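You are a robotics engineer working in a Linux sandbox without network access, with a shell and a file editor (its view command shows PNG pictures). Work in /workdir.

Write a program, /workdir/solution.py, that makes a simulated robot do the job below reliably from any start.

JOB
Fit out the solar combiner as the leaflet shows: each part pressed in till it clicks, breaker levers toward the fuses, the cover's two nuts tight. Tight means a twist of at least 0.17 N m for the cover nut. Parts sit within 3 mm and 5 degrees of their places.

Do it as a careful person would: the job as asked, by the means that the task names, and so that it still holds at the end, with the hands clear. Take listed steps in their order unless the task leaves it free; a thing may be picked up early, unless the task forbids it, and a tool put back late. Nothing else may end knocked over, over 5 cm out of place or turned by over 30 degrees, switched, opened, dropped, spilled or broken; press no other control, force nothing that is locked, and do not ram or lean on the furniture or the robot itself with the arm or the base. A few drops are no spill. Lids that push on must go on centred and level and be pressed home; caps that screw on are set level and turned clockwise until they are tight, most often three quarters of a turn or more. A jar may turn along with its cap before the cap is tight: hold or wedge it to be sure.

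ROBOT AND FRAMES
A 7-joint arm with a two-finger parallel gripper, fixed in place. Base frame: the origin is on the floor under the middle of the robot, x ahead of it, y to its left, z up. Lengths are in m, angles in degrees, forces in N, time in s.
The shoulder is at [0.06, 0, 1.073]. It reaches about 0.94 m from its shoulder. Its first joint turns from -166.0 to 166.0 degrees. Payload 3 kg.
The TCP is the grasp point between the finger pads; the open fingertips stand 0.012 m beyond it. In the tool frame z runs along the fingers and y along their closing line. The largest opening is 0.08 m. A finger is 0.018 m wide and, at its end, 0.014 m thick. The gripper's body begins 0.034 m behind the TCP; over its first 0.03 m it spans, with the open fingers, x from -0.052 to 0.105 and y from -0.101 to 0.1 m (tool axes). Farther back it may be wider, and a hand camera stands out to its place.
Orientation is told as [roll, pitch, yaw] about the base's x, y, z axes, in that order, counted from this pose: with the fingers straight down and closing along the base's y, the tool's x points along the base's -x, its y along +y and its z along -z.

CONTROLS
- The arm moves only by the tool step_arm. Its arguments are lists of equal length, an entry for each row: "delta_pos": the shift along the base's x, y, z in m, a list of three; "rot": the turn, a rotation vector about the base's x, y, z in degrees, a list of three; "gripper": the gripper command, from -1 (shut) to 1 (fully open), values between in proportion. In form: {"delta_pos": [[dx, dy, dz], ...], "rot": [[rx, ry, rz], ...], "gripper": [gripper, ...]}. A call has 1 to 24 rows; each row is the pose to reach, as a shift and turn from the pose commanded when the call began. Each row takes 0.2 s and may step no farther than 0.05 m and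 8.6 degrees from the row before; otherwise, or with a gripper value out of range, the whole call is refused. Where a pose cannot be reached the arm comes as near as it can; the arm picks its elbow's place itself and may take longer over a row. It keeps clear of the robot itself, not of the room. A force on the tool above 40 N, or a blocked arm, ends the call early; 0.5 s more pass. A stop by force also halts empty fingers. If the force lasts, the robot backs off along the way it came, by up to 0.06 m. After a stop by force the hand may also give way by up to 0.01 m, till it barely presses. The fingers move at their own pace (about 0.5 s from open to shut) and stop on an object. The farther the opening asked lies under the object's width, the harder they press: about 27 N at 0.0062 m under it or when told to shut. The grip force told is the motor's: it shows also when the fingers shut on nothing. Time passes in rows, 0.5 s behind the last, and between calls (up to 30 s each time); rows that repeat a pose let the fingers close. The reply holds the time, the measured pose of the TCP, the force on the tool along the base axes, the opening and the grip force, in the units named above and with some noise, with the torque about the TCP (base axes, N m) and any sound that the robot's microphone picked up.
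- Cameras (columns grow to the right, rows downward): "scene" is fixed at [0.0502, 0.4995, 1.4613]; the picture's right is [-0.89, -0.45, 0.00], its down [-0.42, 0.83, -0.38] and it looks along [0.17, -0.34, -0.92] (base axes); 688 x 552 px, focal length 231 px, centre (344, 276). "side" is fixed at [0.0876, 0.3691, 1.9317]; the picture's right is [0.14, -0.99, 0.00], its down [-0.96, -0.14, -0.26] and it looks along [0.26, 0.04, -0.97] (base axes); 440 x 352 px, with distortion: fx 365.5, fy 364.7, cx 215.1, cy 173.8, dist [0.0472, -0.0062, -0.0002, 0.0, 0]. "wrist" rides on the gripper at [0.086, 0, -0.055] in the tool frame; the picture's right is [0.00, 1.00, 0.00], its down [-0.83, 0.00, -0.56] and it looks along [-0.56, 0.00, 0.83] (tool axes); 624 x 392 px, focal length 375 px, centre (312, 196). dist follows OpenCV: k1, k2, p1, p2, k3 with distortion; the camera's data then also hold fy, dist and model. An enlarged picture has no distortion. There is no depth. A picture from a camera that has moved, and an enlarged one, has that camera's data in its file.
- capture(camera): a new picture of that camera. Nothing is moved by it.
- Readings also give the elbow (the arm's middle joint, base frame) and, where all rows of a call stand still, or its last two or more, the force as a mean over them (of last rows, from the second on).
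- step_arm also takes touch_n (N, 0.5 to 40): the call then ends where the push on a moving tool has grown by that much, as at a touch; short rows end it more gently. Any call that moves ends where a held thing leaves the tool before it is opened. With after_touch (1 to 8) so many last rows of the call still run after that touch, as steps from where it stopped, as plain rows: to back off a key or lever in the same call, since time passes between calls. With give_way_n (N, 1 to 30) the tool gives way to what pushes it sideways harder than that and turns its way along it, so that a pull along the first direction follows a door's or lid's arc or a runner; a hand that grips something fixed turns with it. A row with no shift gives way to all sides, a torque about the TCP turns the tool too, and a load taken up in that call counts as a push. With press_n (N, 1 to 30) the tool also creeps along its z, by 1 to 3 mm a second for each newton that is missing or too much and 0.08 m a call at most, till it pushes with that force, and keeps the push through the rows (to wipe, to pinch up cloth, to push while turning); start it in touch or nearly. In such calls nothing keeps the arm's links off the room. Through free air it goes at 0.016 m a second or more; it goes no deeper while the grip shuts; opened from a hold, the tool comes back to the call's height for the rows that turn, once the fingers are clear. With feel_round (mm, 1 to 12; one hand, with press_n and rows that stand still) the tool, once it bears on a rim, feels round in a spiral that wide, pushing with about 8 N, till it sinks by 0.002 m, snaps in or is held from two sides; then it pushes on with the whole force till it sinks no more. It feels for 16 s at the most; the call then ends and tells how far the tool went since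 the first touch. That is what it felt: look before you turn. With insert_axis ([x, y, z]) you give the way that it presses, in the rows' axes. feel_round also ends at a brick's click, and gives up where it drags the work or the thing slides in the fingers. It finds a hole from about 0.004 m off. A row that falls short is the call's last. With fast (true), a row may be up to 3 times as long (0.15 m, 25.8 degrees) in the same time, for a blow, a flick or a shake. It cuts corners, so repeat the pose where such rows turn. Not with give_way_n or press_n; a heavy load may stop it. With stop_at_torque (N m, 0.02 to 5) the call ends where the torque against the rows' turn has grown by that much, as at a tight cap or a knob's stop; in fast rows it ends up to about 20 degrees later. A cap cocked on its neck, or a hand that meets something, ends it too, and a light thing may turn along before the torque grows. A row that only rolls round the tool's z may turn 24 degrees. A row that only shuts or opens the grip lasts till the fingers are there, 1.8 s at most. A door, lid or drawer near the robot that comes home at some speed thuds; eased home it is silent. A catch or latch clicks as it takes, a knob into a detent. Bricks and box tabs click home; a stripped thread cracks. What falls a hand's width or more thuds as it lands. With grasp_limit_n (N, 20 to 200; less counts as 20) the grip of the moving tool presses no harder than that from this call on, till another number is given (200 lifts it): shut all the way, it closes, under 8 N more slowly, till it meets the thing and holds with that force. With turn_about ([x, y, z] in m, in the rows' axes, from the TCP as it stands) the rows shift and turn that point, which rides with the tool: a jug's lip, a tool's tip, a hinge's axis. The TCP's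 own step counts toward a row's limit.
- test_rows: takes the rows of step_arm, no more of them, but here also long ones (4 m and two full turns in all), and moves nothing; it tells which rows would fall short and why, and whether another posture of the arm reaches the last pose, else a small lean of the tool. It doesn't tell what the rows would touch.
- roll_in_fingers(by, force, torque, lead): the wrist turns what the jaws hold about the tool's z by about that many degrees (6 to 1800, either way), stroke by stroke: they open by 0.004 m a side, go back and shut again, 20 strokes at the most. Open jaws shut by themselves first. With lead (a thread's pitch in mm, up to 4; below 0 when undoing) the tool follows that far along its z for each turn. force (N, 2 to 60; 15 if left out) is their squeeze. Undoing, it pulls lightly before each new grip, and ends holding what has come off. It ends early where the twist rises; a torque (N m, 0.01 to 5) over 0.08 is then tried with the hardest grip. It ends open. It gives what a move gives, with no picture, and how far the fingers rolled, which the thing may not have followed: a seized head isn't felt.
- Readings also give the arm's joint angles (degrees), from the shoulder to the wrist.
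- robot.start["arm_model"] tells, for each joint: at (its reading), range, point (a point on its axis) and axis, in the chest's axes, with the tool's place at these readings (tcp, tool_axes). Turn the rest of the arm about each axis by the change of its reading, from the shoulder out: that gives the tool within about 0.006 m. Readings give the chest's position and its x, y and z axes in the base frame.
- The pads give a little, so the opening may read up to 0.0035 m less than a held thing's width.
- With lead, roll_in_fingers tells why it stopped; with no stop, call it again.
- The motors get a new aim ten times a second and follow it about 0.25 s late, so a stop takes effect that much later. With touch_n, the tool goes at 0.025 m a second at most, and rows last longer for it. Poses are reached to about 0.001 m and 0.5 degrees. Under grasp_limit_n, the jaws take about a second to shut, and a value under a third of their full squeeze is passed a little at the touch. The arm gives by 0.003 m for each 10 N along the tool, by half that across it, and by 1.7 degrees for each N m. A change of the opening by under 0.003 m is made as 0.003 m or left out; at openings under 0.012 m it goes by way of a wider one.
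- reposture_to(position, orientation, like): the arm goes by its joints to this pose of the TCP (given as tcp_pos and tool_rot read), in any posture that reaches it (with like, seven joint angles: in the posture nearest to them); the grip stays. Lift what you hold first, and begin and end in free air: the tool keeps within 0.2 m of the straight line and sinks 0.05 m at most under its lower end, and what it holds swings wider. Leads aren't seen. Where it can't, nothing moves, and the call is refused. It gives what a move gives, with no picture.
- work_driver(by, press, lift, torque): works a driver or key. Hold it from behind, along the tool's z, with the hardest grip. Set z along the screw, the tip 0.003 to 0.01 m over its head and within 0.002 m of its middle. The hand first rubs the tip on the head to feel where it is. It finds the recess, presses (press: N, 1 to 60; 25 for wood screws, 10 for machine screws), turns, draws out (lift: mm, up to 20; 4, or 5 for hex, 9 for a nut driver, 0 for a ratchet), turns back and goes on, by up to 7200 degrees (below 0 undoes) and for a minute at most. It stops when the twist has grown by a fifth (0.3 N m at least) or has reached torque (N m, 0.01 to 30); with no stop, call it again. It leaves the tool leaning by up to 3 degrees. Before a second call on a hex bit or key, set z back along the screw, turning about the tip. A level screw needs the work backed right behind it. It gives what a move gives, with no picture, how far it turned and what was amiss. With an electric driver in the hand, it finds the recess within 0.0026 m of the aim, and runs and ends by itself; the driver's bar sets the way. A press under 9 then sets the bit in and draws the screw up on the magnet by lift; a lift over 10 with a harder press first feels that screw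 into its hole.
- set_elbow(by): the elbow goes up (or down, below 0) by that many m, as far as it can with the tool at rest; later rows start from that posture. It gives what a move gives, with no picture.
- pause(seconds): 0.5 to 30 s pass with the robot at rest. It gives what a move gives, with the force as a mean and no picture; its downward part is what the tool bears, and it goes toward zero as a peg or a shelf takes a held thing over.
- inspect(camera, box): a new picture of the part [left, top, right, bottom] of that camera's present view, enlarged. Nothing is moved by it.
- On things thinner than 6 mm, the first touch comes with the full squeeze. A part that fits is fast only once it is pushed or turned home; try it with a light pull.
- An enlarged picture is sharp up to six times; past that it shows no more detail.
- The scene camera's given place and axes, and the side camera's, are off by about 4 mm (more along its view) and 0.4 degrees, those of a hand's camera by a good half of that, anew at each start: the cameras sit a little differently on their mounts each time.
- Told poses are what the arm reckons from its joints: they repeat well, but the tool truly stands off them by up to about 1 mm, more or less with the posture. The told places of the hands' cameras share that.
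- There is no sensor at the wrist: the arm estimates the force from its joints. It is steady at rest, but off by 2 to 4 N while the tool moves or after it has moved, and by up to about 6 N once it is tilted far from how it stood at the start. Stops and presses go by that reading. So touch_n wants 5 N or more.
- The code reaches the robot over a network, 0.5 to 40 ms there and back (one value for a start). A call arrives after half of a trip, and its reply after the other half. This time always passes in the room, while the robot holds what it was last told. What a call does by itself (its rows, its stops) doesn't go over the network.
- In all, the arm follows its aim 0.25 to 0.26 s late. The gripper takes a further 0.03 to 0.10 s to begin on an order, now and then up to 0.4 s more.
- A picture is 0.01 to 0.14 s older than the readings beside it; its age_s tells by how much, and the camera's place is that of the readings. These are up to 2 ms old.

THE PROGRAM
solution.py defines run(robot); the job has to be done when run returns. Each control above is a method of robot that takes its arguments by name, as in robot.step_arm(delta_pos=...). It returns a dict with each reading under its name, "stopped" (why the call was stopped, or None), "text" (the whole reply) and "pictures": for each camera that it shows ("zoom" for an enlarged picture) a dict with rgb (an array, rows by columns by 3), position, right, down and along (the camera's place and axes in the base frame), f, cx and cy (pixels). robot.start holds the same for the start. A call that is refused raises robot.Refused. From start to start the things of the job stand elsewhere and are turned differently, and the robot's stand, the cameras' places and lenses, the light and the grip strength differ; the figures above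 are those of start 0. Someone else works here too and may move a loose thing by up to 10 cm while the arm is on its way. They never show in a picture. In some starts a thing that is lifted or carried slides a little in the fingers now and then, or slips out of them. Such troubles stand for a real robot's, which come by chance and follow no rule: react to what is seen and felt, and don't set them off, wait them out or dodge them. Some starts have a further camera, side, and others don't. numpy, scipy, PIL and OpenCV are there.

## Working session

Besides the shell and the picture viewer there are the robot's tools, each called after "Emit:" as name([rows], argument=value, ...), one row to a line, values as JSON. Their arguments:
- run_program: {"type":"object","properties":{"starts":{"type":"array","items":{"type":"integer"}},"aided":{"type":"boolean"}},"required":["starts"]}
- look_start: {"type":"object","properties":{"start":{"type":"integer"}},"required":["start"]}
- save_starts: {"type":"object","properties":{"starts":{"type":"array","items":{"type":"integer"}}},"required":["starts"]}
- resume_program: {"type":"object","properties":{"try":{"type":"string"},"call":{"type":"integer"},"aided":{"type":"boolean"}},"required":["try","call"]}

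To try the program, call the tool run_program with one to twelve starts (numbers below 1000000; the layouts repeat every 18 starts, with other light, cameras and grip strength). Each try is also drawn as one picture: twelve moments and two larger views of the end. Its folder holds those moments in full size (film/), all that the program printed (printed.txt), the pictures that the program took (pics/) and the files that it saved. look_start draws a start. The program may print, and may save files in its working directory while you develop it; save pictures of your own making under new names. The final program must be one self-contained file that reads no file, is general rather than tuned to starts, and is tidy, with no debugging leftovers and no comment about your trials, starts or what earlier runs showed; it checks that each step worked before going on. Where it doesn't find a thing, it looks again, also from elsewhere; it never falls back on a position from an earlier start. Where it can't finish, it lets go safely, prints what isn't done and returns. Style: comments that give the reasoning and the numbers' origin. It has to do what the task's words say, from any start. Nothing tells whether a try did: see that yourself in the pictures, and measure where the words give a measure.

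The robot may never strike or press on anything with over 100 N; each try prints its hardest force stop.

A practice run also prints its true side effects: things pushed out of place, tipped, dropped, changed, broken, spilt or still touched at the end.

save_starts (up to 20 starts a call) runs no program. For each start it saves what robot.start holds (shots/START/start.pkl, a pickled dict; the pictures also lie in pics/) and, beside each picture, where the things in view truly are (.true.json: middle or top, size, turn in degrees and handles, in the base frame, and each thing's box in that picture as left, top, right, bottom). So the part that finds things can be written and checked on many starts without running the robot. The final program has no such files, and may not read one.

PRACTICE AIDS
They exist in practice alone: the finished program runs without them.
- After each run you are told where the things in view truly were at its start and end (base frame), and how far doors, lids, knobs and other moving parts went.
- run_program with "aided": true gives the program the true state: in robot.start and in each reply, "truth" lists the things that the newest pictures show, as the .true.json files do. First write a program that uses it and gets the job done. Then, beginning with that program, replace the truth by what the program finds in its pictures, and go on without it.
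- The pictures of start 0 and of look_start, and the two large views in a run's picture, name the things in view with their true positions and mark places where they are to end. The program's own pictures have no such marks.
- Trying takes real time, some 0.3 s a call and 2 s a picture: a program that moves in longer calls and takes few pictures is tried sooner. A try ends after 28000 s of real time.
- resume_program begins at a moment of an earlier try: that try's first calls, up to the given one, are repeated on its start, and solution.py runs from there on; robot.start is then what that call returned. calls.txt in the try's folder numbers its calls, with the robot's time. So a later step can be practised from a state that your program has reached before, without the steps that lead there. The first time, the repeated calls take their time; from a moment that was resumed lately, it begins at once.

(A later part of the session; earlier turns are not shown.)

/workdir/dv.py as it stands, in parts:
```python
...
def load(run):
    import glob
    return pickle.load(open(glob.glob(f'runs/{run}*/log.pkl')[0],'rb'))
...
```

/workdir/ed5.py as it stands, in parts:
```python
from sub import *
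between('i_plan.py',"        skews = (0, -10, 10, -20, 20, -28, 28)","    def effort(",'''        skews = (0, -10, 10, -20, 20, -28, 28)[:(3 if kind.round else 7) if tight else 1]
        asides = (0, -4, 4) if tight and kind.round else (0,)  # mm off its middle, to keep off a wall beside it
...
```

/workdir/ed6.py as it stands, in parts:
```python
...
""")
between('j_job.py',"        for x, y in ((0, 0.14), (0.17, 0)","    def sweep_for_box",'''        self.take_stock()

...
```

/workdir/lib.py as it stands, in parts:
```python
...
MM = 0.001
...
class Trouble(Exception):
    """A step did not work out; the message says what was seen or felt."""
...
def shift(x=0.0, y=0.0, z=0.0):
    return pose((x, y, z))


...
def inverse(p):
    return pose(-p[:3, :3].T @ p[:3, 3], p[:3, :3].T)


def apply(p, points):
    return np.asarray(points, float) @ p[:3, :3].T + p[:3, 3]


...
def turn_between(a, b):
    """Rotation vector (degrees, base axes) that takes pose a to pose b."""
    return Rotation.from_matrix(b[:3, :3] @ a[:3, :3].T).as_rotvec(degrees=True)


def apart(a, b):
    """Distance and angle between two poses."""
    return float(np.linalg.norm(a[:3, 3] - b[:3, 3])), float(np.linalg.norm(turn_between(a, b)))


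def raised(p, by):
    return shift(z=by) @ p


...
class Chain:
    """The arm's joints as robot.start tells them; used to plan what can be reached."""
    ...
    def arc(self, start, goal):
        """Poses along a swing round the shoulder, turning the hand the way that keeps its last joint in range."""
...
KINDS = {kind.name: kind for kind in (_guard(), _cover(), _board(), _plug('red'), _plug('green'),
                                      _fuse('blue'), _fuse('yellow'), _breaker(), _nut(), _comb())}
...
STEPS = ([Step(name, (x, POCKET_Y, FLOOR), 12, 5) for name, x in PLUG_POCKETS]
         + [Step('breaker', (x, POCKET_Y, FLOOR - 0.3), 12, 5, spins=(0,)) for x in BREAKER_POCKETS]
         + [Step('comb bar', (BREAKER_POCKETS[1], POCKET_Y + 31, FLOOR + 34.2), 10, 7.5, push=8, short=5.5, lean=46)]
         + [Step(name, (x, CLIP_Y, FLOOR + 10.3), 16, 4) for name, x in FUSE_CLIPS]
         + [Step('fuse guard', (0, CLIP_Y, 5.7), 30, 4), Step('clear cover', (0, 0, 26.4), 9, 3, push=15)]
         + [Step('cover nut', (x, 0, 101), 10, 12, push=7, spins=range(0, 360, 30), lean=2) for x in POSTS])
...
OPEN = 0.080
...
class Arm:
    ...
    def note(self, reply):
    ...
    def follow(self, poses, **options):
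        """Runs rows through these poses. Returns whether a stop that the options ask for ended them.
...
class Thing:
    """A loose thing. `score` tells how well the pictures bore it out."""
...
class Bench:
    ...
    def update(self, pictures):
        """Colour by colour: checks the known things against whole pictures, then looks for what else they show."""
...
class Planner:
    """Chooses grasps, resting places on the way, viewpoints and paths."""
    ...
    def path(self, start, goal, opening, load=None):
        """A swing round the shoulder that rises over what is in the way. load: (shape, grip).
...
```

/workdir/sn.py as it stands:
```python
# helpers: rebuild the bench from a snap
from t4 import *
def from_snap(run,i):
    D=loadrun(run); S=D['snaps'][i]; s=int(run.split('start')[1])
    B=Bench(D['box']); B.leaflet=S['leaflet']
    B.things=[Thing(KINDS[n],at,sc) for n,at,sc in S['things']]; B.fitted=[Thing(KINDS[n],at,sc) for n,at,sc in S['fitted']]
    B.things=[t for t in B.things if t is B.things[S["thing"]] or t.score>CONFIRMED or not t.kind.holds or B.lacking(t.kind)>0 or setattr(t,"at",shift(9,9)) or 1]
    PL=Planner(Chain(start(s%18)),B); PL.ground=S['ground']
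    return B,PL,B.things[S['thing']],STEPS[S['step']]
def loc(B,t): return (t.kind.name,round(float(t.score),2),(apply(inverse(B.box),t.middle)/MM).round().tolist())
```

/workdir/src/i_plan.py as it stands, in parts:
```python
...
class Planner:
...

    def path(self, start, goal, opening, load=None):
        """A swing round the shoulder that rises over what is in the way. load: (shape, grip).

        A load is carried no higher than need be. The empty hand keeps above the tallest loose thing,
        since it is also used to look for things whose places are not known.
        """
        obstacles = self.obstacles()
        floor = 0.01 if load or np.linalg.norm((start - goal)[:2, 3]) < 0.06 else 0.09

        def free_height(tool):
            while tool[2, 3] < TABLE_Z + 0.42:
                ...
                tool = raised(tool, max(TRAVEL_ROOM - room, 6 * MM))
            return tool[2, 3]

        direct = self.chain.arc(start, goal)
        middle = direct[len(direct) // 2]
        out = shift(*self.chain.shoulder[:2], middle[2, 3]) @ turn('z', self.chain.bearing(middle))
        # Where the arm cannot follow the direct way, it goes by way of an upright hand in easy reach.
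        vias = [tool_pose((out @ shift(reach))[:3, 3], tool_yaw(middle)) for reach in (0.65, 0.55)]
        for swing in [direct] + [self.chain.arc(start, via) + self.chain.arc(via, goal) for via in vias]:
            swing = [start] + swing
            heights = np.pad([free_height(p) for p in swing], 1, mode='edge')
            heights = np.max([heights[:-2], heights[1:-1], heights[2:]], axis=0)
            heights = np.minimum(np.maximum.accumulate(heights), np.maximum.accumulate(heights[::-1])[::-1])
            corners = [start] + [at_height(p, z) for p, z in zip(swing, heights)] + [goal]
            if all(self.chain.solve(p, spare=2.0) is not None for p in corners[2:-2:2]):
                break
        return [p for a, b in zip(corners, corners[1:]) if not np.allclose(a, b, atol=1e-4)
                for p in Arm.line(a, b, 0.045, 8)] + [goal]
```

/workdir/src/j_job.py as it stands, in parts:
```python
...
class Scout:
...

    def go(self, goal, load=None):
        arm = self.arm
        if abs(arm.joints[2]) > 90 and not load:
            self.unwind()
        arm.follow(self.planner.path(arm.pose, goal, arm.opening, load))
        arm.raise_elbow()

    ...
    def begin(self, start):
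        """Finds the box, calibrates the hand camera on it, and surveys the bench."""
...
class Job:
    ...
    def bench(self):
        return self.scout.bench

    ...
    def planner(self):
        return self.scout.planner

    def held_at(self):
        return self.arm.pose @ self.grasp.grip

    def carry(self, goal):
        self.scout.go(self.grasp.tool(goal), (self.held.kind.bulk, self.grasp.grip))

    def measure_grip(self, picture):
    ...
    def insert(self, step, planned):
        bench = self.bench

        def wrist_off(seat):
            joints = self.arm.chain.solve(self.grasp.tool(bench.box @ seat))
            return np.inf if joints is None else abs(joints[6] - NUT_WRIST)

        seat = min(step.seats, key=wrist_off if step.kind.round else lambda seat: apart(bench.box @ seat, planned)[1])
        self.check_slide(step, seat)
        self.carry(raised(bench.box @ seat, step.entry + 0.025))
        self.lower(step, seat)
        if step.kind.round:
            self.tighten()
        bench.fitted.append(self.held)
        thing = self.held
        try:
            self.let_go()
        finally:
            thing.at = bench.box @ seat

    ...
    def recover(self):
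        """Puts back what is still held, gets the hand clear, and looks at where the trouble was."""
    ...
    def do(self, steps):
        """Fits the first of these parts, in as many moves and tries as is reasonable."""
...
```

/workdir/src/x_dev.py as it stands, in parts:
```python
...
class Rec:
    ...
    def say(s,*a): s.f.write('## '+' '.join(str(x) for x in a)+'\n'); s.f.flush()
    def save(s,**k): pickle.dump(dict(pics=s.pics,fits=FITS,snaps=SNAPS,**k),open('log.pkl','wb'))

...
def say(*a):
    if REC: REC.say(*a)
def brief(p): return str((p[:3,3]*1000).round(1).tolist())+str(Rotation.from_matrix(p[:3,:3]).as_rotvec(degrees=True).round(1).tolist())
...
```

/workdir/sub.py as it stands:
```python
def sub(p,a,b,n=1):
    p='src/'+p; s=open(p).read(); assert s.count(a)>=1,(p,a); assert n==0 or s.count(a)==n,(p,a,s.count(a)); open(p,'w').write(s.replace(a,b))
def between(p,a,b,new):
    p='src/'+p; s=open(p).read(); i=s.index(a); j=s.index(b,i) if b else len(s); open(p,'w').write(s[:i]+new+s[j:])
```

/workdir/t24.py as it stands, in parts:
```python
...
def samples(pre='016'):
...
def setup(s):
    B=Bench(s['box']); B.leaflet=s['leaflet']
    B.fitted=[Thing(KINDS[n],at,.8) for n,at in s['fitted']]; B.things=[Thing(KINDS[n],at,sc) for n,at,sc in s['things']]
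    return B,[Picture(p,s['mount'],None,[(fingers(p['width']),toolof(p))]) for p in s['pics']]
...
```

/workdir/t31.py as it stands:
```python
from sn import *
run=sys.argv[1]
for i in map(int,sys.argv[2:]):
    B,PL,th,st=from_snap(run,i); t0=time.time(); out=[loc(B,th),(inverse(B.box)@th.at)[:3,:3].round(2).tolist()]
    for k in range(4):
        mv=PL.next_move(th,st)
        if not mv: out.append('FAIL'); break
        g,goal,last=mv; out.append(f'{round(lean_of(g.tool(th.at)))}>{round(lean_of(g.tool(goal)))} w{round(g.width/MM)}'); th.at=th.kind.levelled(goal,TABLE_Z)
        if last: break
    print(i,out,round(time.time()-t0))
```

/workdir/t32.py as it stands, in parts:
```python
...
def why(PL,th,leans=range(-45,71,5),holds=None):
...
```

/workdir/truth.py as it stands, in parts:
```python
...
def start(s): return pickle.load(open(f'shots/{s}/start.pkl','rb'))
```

```bash
cd /workdir
cat t27.py; cat src/e5.py; cat t25.py | head -30
```

```text
from t24 import *
S=samples(); F={}
for f in sorted(glob.glob('found*.pkl'),key=lambda f:__import__('os').path.getmtime(f)): F.update(pickle.load(open(f,'rb')))
import sys
for i in range(int(sys.argv[1]),len(S),2):
    s=S[i]
    if F.get(i) is None: continue
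    B,P=setup(s); K=KINDS[s['kind']]; th=Thing(K,F[i],.6); th.propped=True; B.things.append(th)
    PL=Planner(Chain(start(int(s['run'][5:]) if s['run'].startswith('start') else int(s['run'].split('start')[-1]))),B)
    used=[t.at for t in B.fitted]
    st=next(x for x in STEPS if x.kind is K and all(np.linalg.norm((B.box@x.seats[0]-u)[:3,3])>.005 for u in used))
    t0=time.time(); mv=PL.next_move(th,st)
    print(i,K.name,(apply(inverse(B.box),th.middle)/MM).round().astype(int),'up',th.at[2,:3].round(1),mv and f'{round(mv[0].width*1000)}:{round(lean_of(mv[0].tool(th.at)))}>{round(lean_of(mv[0].tool(mv[1])))} {mv[2]}',f'{time.time()-t0:.0f}s',flush=True)
import traceback
class DropJob(Job):
    def drop(self, step, rng, samples):
        arm,bench=self.arm,self.bench
        thing=next(self.scout.candidates(step.kind))
        for _ in range(3):
            grasp,goal,seated=self.planner.next_move(thing,step)
            self.pick(thing,grasp)
            if seated: break
            self.set_down(goal)
        seat=min(step.seats,key=lambda seat: apart(bench.box@seat,goal)[1])
        mode=rng.random()
        goal=raised(bench.box@seat,step.entry+.025)
        rows=self.planner.path(arm.pose,grasp.tool(goal),arm.opening,(thing.kind.bulk,grasp.grip))
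        over=[k for k,p in enumerate(rows) if (np.abs(apply(inverse(bench.box),p[:3,3])[:2])<(.135,.11)).all()]
        k=int(rng.choice(over)) if mode<.75 else len(rows)-1
        k0=max(0,k-8)
        if k0: arm.follow(rows[:k0])
        rr=rows[k0:k+2]; g=2*(grasp.width+.012)/OPEN-1
        arm.holding=False
        arm.note(self.robot.step_arm(delta_pos=[(p[:3,3]-arm.commanded[:3,3]).tolist() for p in rr]+[(rr[-1][:3,3]-arm.commanded[:3,3]).tolist()],
            rot=[turn_between(arm.commanded,p).tolist() for p in rr+rr[-1:]],gripper=[-1]*max(0,len(rr)-2)+[g]*(len(rr)+1-max(0,len(rr)-2))))
        arm.opening=arm.width
        at=self.held_at(); self.held=None; place=np.r_[at[:2,3],TABLE_Z+.03]
        arm.rise(.07); self.scout.eyes.clear()
        for _ in range(3): self.scout.look(place,.30)
        samples.append(dict(kind=thing.kind.name,at=at,pic=len(REC.pics)-3,fitted=[(t.kind.name,t.at) for t in bench.fitted],things=[(t.kind.name,t.at,t.score) for t in bench.things]))
        say('DROPPED',thing.kind.name,(apply(inverse(bench.box),at[:3,3])/MM).round().tolist(),miss(thing.kind,at))
        self.scout.eyes.clear()
def run(robot):
    global REC
    REC=robot=Rec(robot); job=REC.job=DropJob(robot); t0=time.time(); samples=[]
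    seed=int(abs(robot.start['truth'][0]['centre'][0])*1e3); rng=np.random.default_rng(seed)
    try:
        job.scout.begin(robot.start)
        fit_,drops=PLANS[int(rng.integers(len(PLANS)))]
        say('=====',fit_,drops)
        for k in fit_:
            job.bench.wanted=list(KINDS.values()); job.place=None; job.advance([STEPS[k]])
        for k in drops:
            try: job.drop(STEPS[k],rng,samples)
            except Trouble as t: say('TROUBLE',t); job.recover()
    except Exception as e:
        say('END',traceback.format_exc()); print('END',repr(e)[:150])
    print(len(samples))
    robot.save(box=job.bench.box,mount=job.arm.mount,leaflet=job.bench.leaflet,samples=samples)
PLANS=[([],[3,0,7,8,6]),([3,4],[5,1,9,10,6]),([0,3,4,5],[6,1,7,8,11]),([3,4,5,7,8],[9,10,6,11]),([12],[13,14]),([3],[4,7,9,12])]
from t24 import *
S=samples(); ims=[]; which=[int(a) for a in sys.argv[1:]] or range(len(S))
for i in which:
    s=S[i]; t=s['true']; B,P=setup(s); K=KINDS[s['kind']]; t0=time.time()
    spots=B.blobs(K,P,s['at'][:3,3]); nb=len(spots)
    st=[x for x in STEPS if x.kind is K]; seat=min((B.box@x.seats[0] for x in st),key=lambda a:np.linalg.norm(a[:2,3]-s['at'][:2,3]))
    spots.append(apply(raised(seat,.006),K.glint_at))
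    th=B.hunt(K,P,spots)
    d=[round(np.linalg.norm(x-t['centre'])*1e3) for x in spots]
    if th:
        e=(apply(th.at,K.bulk.middle)-t['centre'])/MM; tilt=np.degrees(np.arccos(th.at[2,2]))
        print(i,K.name,d,f'{th.score:.2f}',e.round().astype(int),'tilt',round(tilt),t['tilt'],f'{time.time()-t0:.0f}s','' if np.abs(e).max()<2.6 else 'BAD',flush=True)
        im=overlay(P[0],K.shape,[th.at],(260,220)); cv2.putText(im,str(i),(3,16),0,.6,(0,255,255),2); ims.append(im)
        s['found']=th.at
    else: print(i,K.name,d,'NONE',f'{time.time()-t0:.0f}s',flush=True)
sheet(ims,6)
pickle.dump({i:S[i].get('found') for i in which},open(f'found{which[0]}.pkl','wb'))
```

```bash
cd /workdir && (python3 t27.py 0 > o1.txt & python3 t27.py 1 > o2.txt; wait); sort -n o1.txt o2.txt; python3 t25.py 9 11 12 13 17 18 24 27 29 30 2>&1 | tail -12; mv found9.pkl x9.pkl
```

```text
0 cover nut [-112  -19   30] up [-0.8  0.3  0.5] None 1s
1 cover nut [ 28  52 113] up [-0. -0.  1.] 22:0>0 True 1s
2 breaker [34 49 36] up [-1. -0.  0.] 67:20>20 False 3s
3 red plug [-29  66  35] up [ 1.  -0.3 -0. ] 54:-10>6 False 6s
4 blue fuse [-48 -52  32] up [0. 0. 1.] 14:0>0 True 0s
5 yellow fuse [-18 -49  34] up [0.1 0.  1. ] 14:0>0 True 0s
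6 comb bar [32 33 50] up [ 0. -1. -0.] 58:1>0 False 2s
7 breaker [46 40 53] up [ 0. -0.  1.] 45:0>0 True 0s
8 blue fuse [-48 -52  32] up [-0.1  0.   1. ] 14:-3>0 True 0s
9 yellow fuse [ 25 -60  23] up [ 0. -0.  1.] 51:-1>0 False 3s
10 clear cover [  0   1 110] up [-0.   0.1  1. ] 30:0>0 True 0s
11 breaker [170 -18  12] up [-1.   0.  -0.1] None 2s
12 blue fuse [-106  -45   12] up [0. 0. 1.] None 2s
13 yellow fuse [-19 -13   3] up [-0.5 -0.1  0.9] None 2s
14 clear cover [124  47 110] up [-0.  -0.3  0.9] 30:0>0 True 0s
15 cover nut [  33 -186   11] up [ 0.9 -0.4  0. ] 22:-2>0 False 2s
16 cover nut [ 92  -1 111] up [0. 0. 1.] 22:-1>0 True 1s
17 breaker [75 42 36] up [-1.  0.  0.] None 1s
18 blue fuse [-145  -44    6] up [0.5 0.1 0.8] 51:-33>0 False 3s
19 breaker [53 40 36] up [-1.  0. -0.] 67:0>0 False 4s
20 red plug [-67  42  53] up [0.  0.1 1. ] 45:11>10 True 0s
21 blue fuse [-48 -52  33] up [-0. -0.  1.] 14:-1>0 True 0s
22 yellow fuse [ 18 -51  23] up [-0.2  0.   1. ] 51:-9>0 False 6s
23 comb bar [50 45 52] up [ 0. -1.  0.] 20:0>0 False 2s
24 comb bar [-27  -2  24] up [ 0.4 -0.9 -0.3] None 2s
25 green plug [-104   40   33] up [ 0.7  0.  -0.7] 45:5>52 False 1s
26 blue fuse [-48 -51  32] up [-0.4 -0.   0.9] 14:1>0 True 0s
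27 yellow fuse [-109  -65   11] up [0.1 0.  1. ] None 2s
28 fuse guard [ -8 -52  37] up [-0.1  0.   1. ] 49:-2>0 True 0s
29 yellow fuse [-80 -60  14] up [-0.1  0.   1. ] None 2s
30 blue fuse [-106  -55   14] up [0. 0. 1.] None 2s
31 comb bar [-61  49  34] up [-0. -1. -0.] 43:-1>0 False 2s
32 fuse guard [ 37 -85  81] up [-0.1 -0.9  0.4] 49:30>-39 False 3s
9 yellow fuse [9, 32, 29, 78, 135, 15] 0.76 [-1 -1  0] tilt 1 104 0s 
11 breaker [37, 115, 64, 141] 0.58 [1 1 1] tilt 94 94 1s 
12 blue fuse [13, 13, 52, 62] 0.63 [0 0 0] tilt 2 113 0s 
13 yellow fuse [14, 12, 47, 22, 28, 54] 0.53 [-2  2 -2] tilt 6 36 26s 
17 breaker [33, 67] 0.55 [-1  1  0] tilt 89 90 31s 
18 blue fuse [7, 18, 37, 21, 64, 101] 0.59 [ 0  0 -1] tilt 3 87 0s 
24 comb bar [10, 20, 22, 262, 69, 114] 0.60 [1 0 0] tilt 110 110 3s 
27 yellow fuse [6, 32, 15, 59, 111, 95] 0.64 [ 0  0 -2] tilt 7 45 0s 
29 yellow fuse [3, 21, 32, 66, 146, 99] 0.75 [ 0 -1  0] tilt 4 172 0s 
30 blue fuse [4, 23, 24, 54, 62] 0.71 [0 0 0] tilt 2 81 0s 
```

View /workdir/v/p.png

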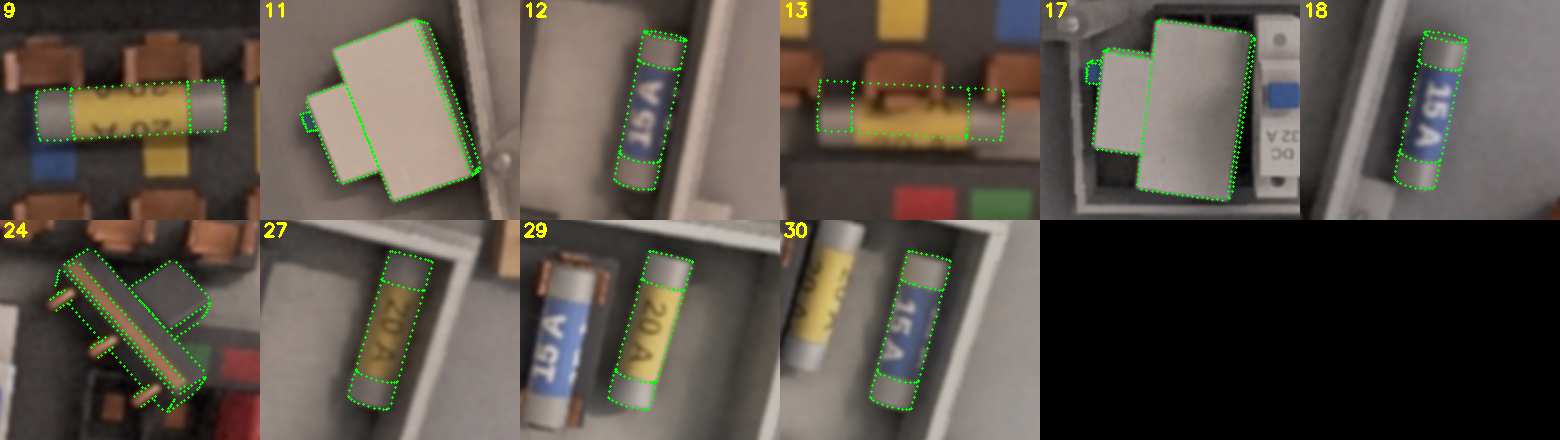

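```bash
cd /workdir && cat > t33.py <<'E'
from t24 import *
from t32 import why
S=samples(); F={}
for f in sorted(glob.glob('found*.pkl'),key=lambda f:__import__('os').path.getmtime(f)): F.update(pickle.load(open(f,'rb')))
for i in map(int,sys.argv[1:]):
    s=S[i]; B,P=setup(s); K=KINDS[s['kind']]; th=Thing(K,F[i],.6); th.propped=True; B.things.append(th)
    PL=Planner(Chain(start(int(s['run'].split('start')[-1]))),B)
    print(i,K.name,(apply(inverse(B.box),th.middle)/MM).round(),(inverse(B.box)@th.at)[:3,1].round(2),len(B.fitted)); why(PL,th,range(-30,41,15))
E
python3 t33.py 0 11 12 13 17 24 27 29 30 | grep -v "^[0-9]* -\?1\( low\)*$"
```

```text
0 cover nut [-112.  -19.   30.] [0.74 0.59 0.32] 1
11 breaker [170. -18.  12.] [-0.2   0.98  0.02] 1
0 -1 low cove-41 cove-12 brea-3 box-10
0 1 box-10 brea-3 cove-15 cove-30 low
1 -1 cove-54 cove-41 cove-12 brea-3 box-13
1 1 box-13 cove-5 cove-15 cove-30 cove-46
12 blue fuse [-106.  -45.   12.] [-0.01 -1.    0.04] 1
13 yellow fuse [-19. -13.   3.] [-1.    0.01 -0.07] 1
17 breaker [75. 42. 36.] [0.14 0.99 0.01] 1
24 comb bar [-27.  -2.  24.] [ 0.01  0.49 -0.87] 4
27 yellow fuse [-109.  -65.   11.] [ 0.02 -1.    0.03] 4
29 yellow fuse [-80. -60.  14.] [-0.05 -1.    0.04] 5
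30 blue fuse [-106.  -55.   14.] [ 0.04 -1.    0.02] 5
```

```bash
cd /workdir && for r in runs/009* runs/01[0-8]*; do awk -v r=${r#runs/} '/=====/{h=$3" "$4" "$5} /held thing left/{printf "%s: %s; ", r, h}' $r/trace.txt; done; echo; sed -n '/===== 3/,/===== 4/p' runs/018_start5/trace.txt | grep "^##" | cut -c1-150 | head -30
```

```text
009_start0: 0 red plug; 009_start0: 0 red plug; 010_start0: 2 red plug; 010_start0: 2 red plug; 010_start0: 2 red plug; 010_start0: 2 red plug; 010_start0: 12 clear cover; 010_start0: 12 clear cover; 010_start0: 13 cover nut; 010_start0: 13 cover nut; 012_start0: 1 green plug; 015_start0: 0 red plug; 015_start0: 0 red plug; 016_start10: [0, 3, 4,; 017_start0: 11 fuse guard; 017_start5: 13 cover nut; 017_start5: 13 cover nut; 017_start5: 13 cover nut; 017_start5: 13 cover nut; 017_start8: 14 cover nut; 017_start8: 14 cover nut; 018_start15: 1 green plug; 018_start15: 4 breaker 444; 018_start15: 5 breaker 523; 018_start16: 3 breaker 363; 018_start16: 3 breaker 363; 018_start5: 3 breaker 399; 
## ===== 3 breaker 399
## examined breaker [(0.77, 'true-est [0.1, 0.5, 0.1] z 0.777 tilt 0')]
## move breaker 0 0 45 True from [346.0, -149.0, 37.0]
## hover (0.73, '[0.1, 0.6, -0.4][0.2, -0.2, -0.2]', 'true-est [0.2, 0.0, 0.5] z 0.777 tilt 0')
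## grip 0.71 0.71  [-0.7, 0.4, 0.0][0.5, 0.6, -0.3] true-est [0.5, 0.1, 1.1] z 0.802 tilt 0
## TROUBLE the part slipped out of the fingers
## LOST at [24.0, 41.0, 54.0]
## HUNT breaker (0.55, '[44.8, 34.3, 35.6][-7.1, 87.8, 6.5]', 'true-est [1.1, -0.2, 1.1] z 0.778 tilt 87')
## ROOM breaker inf
## examined breaker [(0.62, 'true-est [1.1, 0.0, 0.6] z 0.778 tilt 87')]
## move breaker 1 0 44 False from [81.0, 40.0, 37.0]
## hover (np.float64(0.58), '[0.5, 0.2, 0.3][-0.1, -0.3, 0.2]', 'true-est [0.9, -0.3, 0.9] z 0.778 tilt 87')
## two views 0.62 0.62 0.8
## grip 0.72 0.72  [0.3, -0.4, -0.1][-1.2, -0.9, -0.5] true-est [0.3, -1.2, 0.9] z 0.803 tilt 87
## grip 0.79 0.79  [0.7, -0.5, -0.1][-1.0, -1.0, -0.4] true-est [1.0, -0.2, 1.0] z 0.77 tilt 88
## examined breaker [(0.67, 'true-est [1.0, -0.2, 0.3] z 0.749 tilt 90')]
## move breaker -20 70 45 False from [-311.0, 35.0, 9.0]
## hover (0.8, '[-0.5, 0.1, -0.6][0.0, -0.1, 0.2]', 'true-est [1.6, -0.2, -0.2] z 0.749 tilt 90')
## grip 0.68 0.68  [0.0, 0.1, -0.1][0.3, -0.2, 0.5] true-est [1.5, -0.1, -0.1] z 0.774 tilt 90
## grip 0.76 0.76  [1.4, 0.2, 0.1][0.5, -0.8, 0.6] true-est [-0.4, -0.6, 1.9] z 0.799 tilt 1
## move breaker 0 0 45 True from [-310.0, 35.0, 37.0]
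## hover (0.78, '[-2.1, 0.3, -0.5][0.3, 0.1, -0.5]', 'true-est [0.4, 0.1, 0.5] z 0.777 tilt 0')
## grip 0.91 0.91  [-0.6, 0.3, -0.4][0.3, 0.6, 0.2] true-est [-0.0, 0.3, 0.2] z 0.801 tilt 0
## grip 0.89 0.89  [-0.2, -0.1, -0.2][0.3, 0.2, 0.2] true-est [-0.0, -0.5, 0.9] z 0.831 tilt 1
## box 0.95 [-0.0, -0.0, 0.1][-0.0, 0.0, -0.0]
## grip 0.9 0.9  [-0.3, 0.3, -0.4][0.3, 0.3, 0.1] true-est [-0.1, -0.4, 0.5] z 0.81 tilt 0
## box 0.96 [-0.1, 0.4, -0.1][-0.0, 0.0, -0.0]
## down [0.3, -0.3, -0.2][0.3, 0.2, -0.1] True
## left true-est [0.4, -0.3, -0.0] z 0.793 tilt 0
## ===== 4 breaker 662awk: fatal: cannot open file `runs/013_start0/trace.txt' for reading: No such file or directory
awk: fatal: cannot open file `runs/014_start6/trace.txt' for reading: No such file or directory
```

```bash
cd /workdir && df -h . | tail -1; du -sh runs; cat > ed7.py <<'E'
from sub import *
sub('i_plan.py','''    def path(self, start, goal, opening, load=None):
        """A swing round the shoulder that rises over what is in the way. load: (shape, grip).
''','''    def path(self, start, goal, opening, load=None, via=None):
        """A swing round the shoulder that rises over what is in the way. load: (shape, grip). via: a pose on the way.
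''')
sub('i_plan.py','''        for swing in [direct] + [self.chain.arc(start, via) + self.chain.arc(via, goal) for via in vias]:
            swing = [start] + swing
''','''        for stop in ([] if via is None else [via]) + [None] + vias:
            swing = [start] + (direct if stop is None else self.chain.arc(start, stop) + self.chain.arc(stop, goal))
''')
sub('j_job.py',"    def go(self, goal, load=None):","    def go(self, goal, load=None, via=None):")
sub('j_job.py',"self.planner.path(arm.pose, goal, arm.opening, load))","self.planner.path(arm.pose, goal, arm.opening, load, via))")
sub('j_job.py','''    def carry(self, goal):
        self.scout.go(self.grasp.tool(goal), (self.held.kind.bulk, self.grasp.grip))
''','''    def carry(self, goal, via=None):
        tool = self.grasp.tool
        self.scout.go(tool(goal), (self.held.kind.bulk, self.grasp.grip), via if via is None else tool(via))
''')
sub('j_job.py','''        self.carry(raised(bench.box @ seat, step.entry + 0.025))
''','''        above, via = raised(seat, step.entry + 0.025), None
        if step.kind.name.endswith('fuse') and apart(self.held_at(), bench.box @ seat)[0] > 0.12:
            via = bench.box @ shift(y=-0.088) @ above  # in from the front: the bays beside the clips are too narrow to fish in
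        self.carry(bench.box @ above, via)
''')
E
python3 ed7.py; cat > src/e7.py <<'E'
import traceback
class DropJob(Job):
    rng=None; P=0.3
    def carry(self, goal, via=None):
        arm=self.arm; tool=self.grasp.tool
        rows=self.planner.path(arm.pose,tool(goal),arm.opening,(self.held.kind.bulk,self.grasp.grip),via if via is None else tool(via))
        if self.rng.random()>self.P*min(1.3,len(rows)/13) or self.count>=2: return Job.carry(self,goal,via)
        self.count+=1
        k=int(self.rng.integers(len(rows))); k0=max(0,k-8)
        if k0: arm.follow(rows[:k0])
        rr=rows[k0:k+2]; g=min(1,2*(self.grasp.width+.012)/OPEN-1); n=max(0,len(rr)-2)
        arm.holding=False
        arm.note(self.robot.step_arm(delta_pos=[(p[:3,3]-arm.commanded[:3,3]).tolist() for p in rr+rr[-1:]],
            rot=[turn_between(arm.commanded,p).tolist() for p in rr+rr[-1:]],gripper=[-1]*n+[g]*(len(rr)+1-n)))
        arm.opening=arm.width
        say('DROP',self.held.kind.name,(apply(inverse(self.bench.box),self.held_at()[:3,3])/MM).round().tolist(),'pic',len(REC.pics))
        raise Trouble('the part slipped out of the fingers')
def run(robot):
    global REC
    REC=robot=Rec(robot); job=REC.job=DropJob(robot); t0=time.time(); k=-1; bad=[]
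    job.rng=np.random.default_rng(int(robot.start['pictures']['wrist']['rgb'].sum())+SEED)
    try:
        job.scout.begin(robot.start); say('box',brief(job.bench.box),brief(job.arm.mount),[(t.kind.name,round(t.score,2)) for t in job.bench.things])
        while len(job.bench.fitted)<len(STEPS):
            k=len(job.bench.fitted); job.count=0
            say('=====',k,STEPS[k].kind.name,round(time.time()-t0))
            try: job.do(STEPS[k:])
            except Trouble as t:
                say('FAILED',k,t); bad.append(k)
                if len(bad)>2: break
                job.recover()
                if len(job.bench.fitted)==k: job.bench.fitted.append(Thing(STEPS[k].kind,shift(9,9),1))
        print('done',bad,round(time.time()-t0))
    except Exception as e:
        say('END',traceback.format_exc()); print('END',k,repr(e)[:150])
    robot.save(box=job.bench.box,mount=job.arm.mount)
SEED=0
E
./build.sh src/x_dev.py src/e7.py; python3 t4.py 3 12 17 | head -3; python3 t9.py 0 3 17 12
```

```text
/dev/vda        252G  5.3G   76G   7% /
3.6G	runs
-45.07 3 2.4 8.5s leaf 0.69 []
-44.64 12 2.4 12.4s leaf 0.69 ['MISS comb bar [ -27. -206.]']
-44.75 17 2.4 12.8s leaf 0.74 []
3 24s plug:-20>70,0>0, plug:0>0,50>-40,0>0,(8s) plug:10>10,50>-40,0>0, bar:0>0,50>-40, nut:FAIL
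17 14s plug:-20>70,0>0, plug:50>-40,0>0, plug:55>-35,0>0, bar:0>0,50>-40, nut:FAIL
12 31s plug:0>0,50>-40,0>0,(8s) plug:-20>70,0>0, plug:0>0,50>-40,0>0,(9s) bar:0>0,50>-40, guar:-30>-30,-10>-10, nut:-10>-10,0>0, nut:FAILException ignored on flushing sys.stdout:
BrokenPipeError: [Errno 32] Broken pipe
```

Emit:
run_program(starts=[18,19,21,22,24,25,28,30,31,33,34,35], aided=true)

```text
start 18: the simulator could not run this start; take another

start 19: the program ran to its end; ended at 1990 s after 889 calls; force stops 0; side effects: none; picture: runs/023_start19/film.png
truly, at the start (base frame, m): clear cover middle [0.682, 0.246, 0.787], turned -50.0 degrees; blue string fuse middle [0.046, 0.644, 0.755], turned -47.0 degrees; yellow string fuse middle [0.073, 0.615, 0.755], turned -47.0 degrees; yellow string fuse middle [0.128, 0.556, 0.755], turned -47.0 degrees; blue string fuse middle [0.101, 0.585, 0.755], turned -47.0 degrees; fuse guard middle [0.143, 0.804, 0.766], turned -147.0 degrees; red surge plug middle [0.237, 0.59, 0.749], turned 156.0 degrees; circuit breaker middle [0.475, 0.218, 0.777], turned -70.0 degrees; green surge plug middle [0.385, 0.649, 0.749], turned -79.0 degrees; circuit breaker middle [0.488, 0.121, 0.777], turned -20.0 degrees; red surge plug middle [0.178, 0.391, 0.749], turned -163.0 degrees; circuit breaker middle [0.567, 0.102, 0.777], turned -57.0 degrees; comb bar middle [0.507, 0.532, 0.746], turned 78.0 degrees; cover nut middle [0.382, 0.745, 0.752], turned 136.0 degrees; cover nut middle [0.355, 0.226, 0.752], turned 127.0 degrees; fuse board middle [0.105, 0.581, 0.749], turned -47.0 degrees
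truly, at the end (base frame, m): clear cover middle [0.393, 0.399, 0.814], turned 135.0 degrees; blue string fuse middle [0.39, 0.329, 0.767], turned 135.0 degrees; yellow string fuse middle [0.345, 0.374, 0.767], turned 135.0 degrees; yellow string fuse middle [0.367, 0.352, 0.767], turned -45.0 degrees; blue string fuse middle [0.322, 0.397, 0.767], turned -45.0 degrees; fuse guard middle [0.356, 0.363, 0.772], turned 135.0 degrees; red surge plug middle [0.373, 0.475, 0.783], turned -46.0 degrees; circuit breaker middle [0.438, 0.411, 0.793], turned -45.0 degrees; green surge plug middle [0.389, 0.46, 0.783], turned -45.0 degrees; circuit breaker middle [0.453, 0.396, 0.793], turned -45.0 degrees; red surge plug middle [0.404, 0.445, 0.783], turned -45.0 degrees; circuit breaker middle [0.468, 0.38, 0.793], turned -45.0 degrees; comb bar middle [0.475, 0.418, 0.813], turned -43.0 degrees; cover nut middle [0.32, 0.472, 0.852], turned 177.0 degrees; cover nut middle [0.465, 0.327, 0.852], turned 2.0 degrees; leaflet middle [0.671, 0.615, 0.873], turned -45.0 degrees
done [] 3599

start 21: the program ran to its end; ended at 2217 s after 880 calls; force stops 0; side effects: none; picture: runs/023_start21/film.png
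truly, at the start (base frame, m): clear cover middle [0.763, 0.25, 0.787], turned -33.0 degrees; blue string fuse middle [0.051, 0.639, 0.755], turned -32.0 degrees; yellow string fuse middle [0.085, 0.618, 0.755], turned -32.0 degrees; yellow string fuse middle [0.152, 0.575, 0.755], turned -32.0 degrees; blue string fuse middle [0.119, 0.597, 0.755], turned -32.0 degrees; fuse guard middle [0.256, 0.633, 0.766], turned 126.0 degrees; red surge plug middle [0.197, 0.431, 0.749], turned -110.0 degrees; circuit breaker middle [0.45, 0.204, 0.777], turned -52.0 degrees; green surge plug middle [0.487, 0.629, 0.749], turned 1.0 degrees; circuit breaker middle [0.489, 0.183, 0.777], turned -46.0 degrees; red surge plug middle [0.381, 0.615, 0.749], turned 114.0 degrees; circuit breaker middle [0.573, 0.077, 0.777], turned -38.0 degrees; comb bar middle [0.333, 0.328, 0.746], turned 4.0 degrees; cover nut middle [0.108, 0.477, 0.752], turned -88.0 degrees; cover nut middle [0.498, 0.53, 0.752], turned 17.0 degrees; fuse board middle [0.124, 0.593, 0.749], turned -32.0 degrees
truly, at the end (base frame, m): clear cover middle [0.428, 0.435, 0.814], turned 135.0 degrees; blue string fuse middle [0.358, 0.433, 0.767], turned 135.0 degrees; yellow string fuse middle [0.38, 0.41, 0.767], turned -45.0 degrees; yellow string fuse middle [0.403, 0.387, 0.767], turned -45.0 degrees; blue string fuse middle [0.425, 0.365, 0.767], turned -45.0 degrees; fuse guard middle [0.391, 0.398, 0.772], turned -45.0 degrees; red surge plug middle [0.439, 0.48, 0.783], turned -45.0 degrees; circuit breaker middle [0.503, 0.416, 0.793], turned -45.0 degrees; green surge plug middle [0.424, 0.495, 0.783], turned 135.0 degrees; circuit breaker middle [0.488, 0.431, 0.793], turned -45.0 degrees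; red surge plug middle [0.409, 0.51, 0.783], turned 135.0 degrees; circuit breaker middle [0.473, 0.446, 0.793], turned -45.0 degrees; comb bar middle [0.51, 0.453, 0.813], turned -45.0 degrees; cover nut middle [0.355, 0.508, 0.852], turned 168.0 degrees; cover nut middle [0.501, 0.362, 0.852], turned -70.0 degrees; leaflet middle [0.657, 0.675, 0.873], turned -46.0 degrees
done [] 4048

start 22: the program ran to its end; ended at 3162 s after 1238 calls; force stops 0; side effects: comb breaker2 is still touched; picture: runs/023_start22/film.png
truly, at the start (base frame, m): clear cover middle [0.84, -0.273, 0.787], turned 179.0 degrees; blue string fuse middle [0.59, 0.458, 0.755], turned -91.0 degrees; yellow string fuse middle [0.589, 0.418, 0.755], turned -91.0 degrees; yellow string fuse middle [0.589, 0.338, 0.755], turned -91.0 degrees; blue string fuse middle [0.589, 0.378, 0.755], turned -91.0 degrees; fuse guard middle [0.852, 0.408, 0.766], turned -170.0 degrees; red surge plug middle [0.883, 0.266, 0.749], turned -140.0 degrees; circuit breaker middle [0.603, -0.109, 0.777], turned -74.0 degrees; green surge plug middle [0.62, 0.537, 0.749], turned -173.0 degrees; circuit breaker middle [0.594, -0.185, 0.777], turned -92.0 degrees; red surge plug middle [0.545, 0.058, 0.749], turned -140.0 degrees; circuit breaker middle [0.583, -0.294, 0.777], turned -118.0 degrees; comb bar middle [0.512, 0.22, 0.746], turned 95.0 degrees; cover nut middle [0.525, 0.341, 0.752], turned -7.0 degrees; cover nut middle [0.662, 0.43, 0.752], turned 24.0 degrees
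truly, at the end (base frame, m): clear cover middle [0.841, -0.274, 0.787], turned 179.0 degrees; blue string fuse middle [0.59, 0.458, 0.755], turned -91.0 degrees; yellow string fuse middle [0.589, 0.418, 0.755], turned -91.0 degrees; yellow string fuse middle [0.588, 0.338, 0.755], turned -91.0 degrees; blue string fuse middle [0.589, 0.378, 0.755], turned -91.0 degrees; fuse guard middle [0.852, 0.408, 0.766], turned -170.0 degrees; red surge plug middle [0.75, 0.172, 0.783], turned -90.0 degrees; circuit breaker middle [0.748, 0.021, 0.778], turned -90.0 degrees; green surge plug middle [0.75, 0.151, 0.783], turned 90.0 degrees; circuit breaker middle [0.75, 0.081, 0.793], turned -90.0 degrees; red surge plug middle [0.679, 0.018, 0.76], turned -87.0 degrees; circuit breaker middle [0.751, 0.038, 0.823], turned -90.0 degrees; comb bar middle [0.512, 0.22, 0.746], turned 95.0 degrees; cover nut middle [0.525, 0.341, 0.752], turned -7.0 degrees; cover nut middle [0.662, 0.43, 0.752], turned 24.0 degrees; leaflet middle [1.047, 0.088, 0.873], turned -88.0 degrees
done [2, 4, 5] 5086

start 24: the simulator could not run this start; take another

start 25: the simulator could not run this start; take another

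start 28: the simulator could not run this start; take another

start 30: the simulator could not run this start; take another

start 31: the program ran to its end; ended at 2434 s after 1021 calls; force stops 0; side effects: none; picture: runs/023_start31/film.png
truly, at the start (base frame, m): clear cover middle [0.739, 0.308, 0.787], turned -138.0 degrees; blue string fuse middle [0.141, 0.649, 0.755], turned -33.0 degrees; yellow string fuse middle [0.175, 0.627, 0.755], turned -33.0 degrees; yellow string fuse middle [0.242, 0.584, 0.755], turned -33.0 degrees; blue string fuse middle [0.208, 0.606, 0.755], turned -33.0 degrees; fuse guard middle [0.469, 0.674, 0.766], turned -136.0 degrees; red surge plug middle [0.374, 0.707, 0.749], turned 117.0 degrees; circuit breaker middle [0.526, 0.22, 0.777], turned -26.0 degrees; green surge plug middle [0.296, 0.664, 0.749], turned 131.0 degrees; circuit breaker middle [0.571, 0.193, 0.777], turned -41.0 degrees; red surge plug middle [0.293, 0.443, 0.749], turned 143.0 degrees; circuit breaker middle [0.759, 0.112, 0.777], turned -40.0 degrees; comb bar middle [0.216, 0.76, 0.746], turned 87.0 degrees; cover nut middle [0.582, 0.622, 0.752], turned -173.0 degrees; cover nut middle [0.432, 0.292, 0.752], turned 82.0 degrees
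truly, at the end (base frame, m): clear cover middle [0.498, 0.436, 0.814], turned -45.0 degrees; blue string fuse middle [0.428, 0.432, 0.767], turned 133.0 degrees; yellow string fuse middle [0.474, 0.387, 0.767], turned -45.0 degrees; yellow string fuse middle [0.451, 0.41, 0.767], turned -45.0 degrees; blue string fuse middle [0.496, 0.365, 0.767], turned -45.0 degrees; fuse guard middle [0.462, 0.398, 0.772], turned 135.0 degrees; red surge plug middle [0.51, 0.48, 0.783], turned -45.0 degrees; circuit breaker middle [0.544, 0.446, 0.793], turned -45.0 degrees; green surge plug middle [0.494, 0.496, 0.783], turned 135.0 degrees; circuit breaker middle [0.426, 0.599, 0.749], turned 4.0 degrees; red surge plug middle [0.479, 0.511, 0.783], turned -45.0 degrees; circuit breaker middle [0.559, 0.431, 0.793], turned -45.0 degrees; comb bar middle [0.581, 0.453, 0.813], turned 135.0 degrees; cover nut middle [0.426, 0.508, 0.852], turned -56.0 degrees; cover nut middle [0.445, 0.321, 0.751], turned 169.0 degrees
done [5, 14] 4076

start 33: the program ran to its end; ended at 2324 s after 882 calls; force stops 0; side effects: none; picture: runs/023_start33/film.png
truly, at the start (base frame, m): clear cover middle [0.696, 0.301, 0.787], turned 145.0 degrees; blue string fuse middle [0.033, 0.782, 0.755], turned -59.0 degrees; yellow string fuse middle [0.054, 0.748, 0.755], turned -59.0 degrees; yellow string fuse middle [0.096, 0.68, 0.755], turned -59.0 degrees; blue string fuse middle [0.075, 0.714, 0.755], turned -59.0 degrees; fuse guard middle [0.265, 0.85, 0.766], turned -151.0 degrees; red surge plug middle [0.105, 0.511, 0.749], turned 108.0 degrees; circuit breaker middle [0.373, 0.287, 0.777], turned -44.0 degrees; green surge plug middle [0.293, 0.701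, 0.749], turned -117.0 degrees; circuit breaker middle [0.415, 0.243, 0.777], turned -11.0 degrees; red surge plug middle [0.205, 0.735, 0.749], turned -143.0 degrees; circuit breaker middle [0.491, 0.157, 0.777], turned -75.0 degrees; comb bar middle [0.271, 0.363, 0.746], turned 153.0 degrees; cover nut middle [0.446, 0.625, 0.752], turned -46.0 degrees; cover nut middle [0.225, 0.425, 0.752], turned -139.0 degrees
truly, at the end (base frame, m): clear cover middle [0.357, 0.506, 0.814], turned -45.0 degrees; blue string fuse middle [0.287, 0.503, 0.767], turned -45.0 degrees; yellow string fuse middle [0.332, 0.458, 0.767], turned -45.0 degrees; yellow string fuse middle [0.309, 0.481, 0.767], turned -45.0 degrees; blue string fuse middle [0.259, 0.538, 0.753], turned 86.0 degrees; fuse guard middle [0.32, 0.469, 0.772], turned 135.0 degrees; red surge plug middle [0.369, 0.551, 0.783], turned 134.0 degrees; circuit breaker middle [0.433, 0.486, 0.793], turned -45.0 degrees; green surge plug middle [0.353, 0.566, 0.783], turned 135.0 degrees; circuit breaker middle [0.418, 0.502, 0.793], turned -45.0 degrees; red surge plug middle [0.338, 0.581, 0.783], turned 135.0 degrees; circuit breaker middle [0.402, 0.517, 0.793], turned -45.0 degrees; comb bar middle [0.439, 0.524, 0.813], turned 137.0 degrees; cover nut middle [0.43, 0.433, 0.852], turned -35.0 degrees; cover nut middle [0.284, 0.578, 0.852], turned 0.0 degrees; leaflet middle [0.572, 0.745, 0.873], turned -40.0 degrees
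done [10] 4186

start 34: the program ran to its end; ended at 2407 s after 1048 calls; force stops 0; side effects: none; picture: runs/023_start34/film.png
truly, at the start (base frame, m): clear cover middle [0.244, -0.649, 0.787], turned -127.0 degrees; blue string fuse middle [0.655, -0.011, 0.755], turned -137.0 degrees; yellow string fuse middle [0.626, -0.038, 0.755], turned -137.0 degrees; yellow string fuse middle [0.567, -0.092, 0.755], turned -137.0 degrees; blue string fuse middle [0.596, -0.065, 0.755], turned -137.0 degrees; fuse guard middle [0.741, -0.281, 0.766], turned 148.0 degrees; red surge plug middle [0.371, -0.2, 0.749], turned 160.0 degrees; circuit breaker middle [0.193, -0.409, 0.777], turned -153.0 degrees; green surge plug middle [0.804, -0.163, 0.749], turned -113.0 degrees; circuit breaker middle [0.157, -0.466, 0.777], turned -117.0 degrees; red surge plug middle [0.536, -0.008, 0.749], turned -52.0 degrees; circuit breaker middle [0.094, -0.534, 0.777], turned -143.0 degrees; comb bar middle [0.47, -0.082, 0.746], turned 153.0 degrees; cover nut middle [0.457, -0.161, 0.752], turned 116.0 degrees; cover nut middle [0.666, -0.399, 0.752], turned -177.0 degrees
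truly, at the end (base frame, m): clear cover middle [0.435, -0.357, 0.814], turned -135.0 degrees; blue string fuse middle [0.365, -0.355, 0.767], turned -135.0 degrees; yellow string fuse middle [0.41, -0.31, 0.767], turned -135.0 degrees; yellow string fuse middle [0.387, -0.332, 0.767], turned 45.0 degrees; blue string fuse middle [0.432, -0.287, 0.767], turned -135.0 degrees; fuse guard middle [0.398, -0.32, 0.772], turned 45.0 degrees; red surge plug middle [0.511, -0.338, 0.783], turned 45.0 degrees; circuit breaker middle [0.431, -0.418, 0.793], turned -135.0 degrees; green surge plug middle [0.652, -0.176, 0.749], turned 9.0 degrees; circuit breaker middle [0.416, -0.433, 0.793], turned -135.0 degrees; red surge plug middle [0.48, -0.369, 0.783], turned 45.0 degrees; circuit breaker middle [0.446, -0.402, 0.793], turned -135.0 degrees; comb bar middle [0.453, -0.439, 0.813], turned -136.0 degrees; cover nut middle [0.508, -0.284, 0.852], turned -82.0 degrees; cover nut middle [0.385, -0.395, 0.851], turned 36.0 degrees; leaflet middle [0.61, -0.673, 0.873], turned -134.0 degrees
done [1, 14] 4204

start 35: the program ran to its end; ended at 3408 s after 1250 calls; force stops 2, the hardest at 51 N; side effects: comb fuse0 on the floor; picture: runs/023_start35/film.png
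truly, at the start (base frame, m): clear cover middle [0.73, 0.143, 0.787], turned 133.0 degrees; blue string fuse middle [0.189, 0.642, 0.755], turned -73.0 degrees; yellow string fuse middle [0.201, 0.604, 0.755], turned -73.0 degrees; yellow string fuse middle [0.224, 0.527, 0.755], turned -73.0 degrees; blue string fuse middle [0.212, 0.566, 0.755], turned -73.0 degrees; fuse guard middle [0.353, 0.7, 0.766], turned 156.0 degrees; red surge plug middle [0.094, 0.765, 0.749], turned 58.0 degrees; circuit breaker middle [0.495, 0.103, 0.777], turned -42.0 degrees; green surge plug middle [0.068, 0.719, 0.749], turned 139.0 degrees; circuit breaker middle [0.499, 0.193, 0.777], turned -51.0 degrees; red surge plug middle [0.103, 0.463, 0.749], turned 63.0 degrees; circuit breaker middle [0.59, 0.03, 0.777], turned -79.0 degrees; comb bar middle [0.423, 0.556, 0.746], turned -72.0 degrees; cover nut middle [0.263, 0.291, 0.752], turned -84.0 degrees; cover nut middle [0.278, 0.405, 0.752], turned 124.0 degrees; fuse board middle [0.214, 0.56, 0.749], turned -73.0 degrees
truly, at the end (base frame, m): clear cover middle [0.428, 0.365, 0.814], turned 135.0 degrees; blue string fuse middle [0.059, 0.348, 0.007], turned -174.0 degrees; yellow string fuse middle [0.38, 0.339, 0.767], turned -45.0 degrees; yellow string fuse middle [0.403, 0.316, 0.767], turned -45.0 degrees; blue string fuse middle [0.357, 0.362, 0.767], turned 135.0 degrees; fuse guard middle [0.391, 0.327, 0.772], turned 135.0 degrees; red surge plug middle [0.439, 0.409, 0.783], turned -45.0 degrees; circuit breaker middle [0.503, 0.345, 0.793], turned -45.0 degrees; green surge plug middle [0.424, 0.425, 0.783], turned -45.0 degrees; circuit breaker middle [0.488, 0.36, 0.793], turned -45.0 degrees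; red surge plug middle [0.409, 0.44, 0.783], turned -45.0 degrees; circuit breaker middle [0.473, 0.375, 0.793], turned -45.0 degrees; comb bar middle [0.223, 0.501, 0.77], turned 11.0 degrees; cover nut middle [0.355, 0.437, 0.852], turned 26.0 degrees; cover nut middle [0.501, 0.291, 0.852], turned 75.0 degrees; leaflet middle [0.673, 0.57, 0.873], turned -57.0 degrees
done [6, 10] 4913
```

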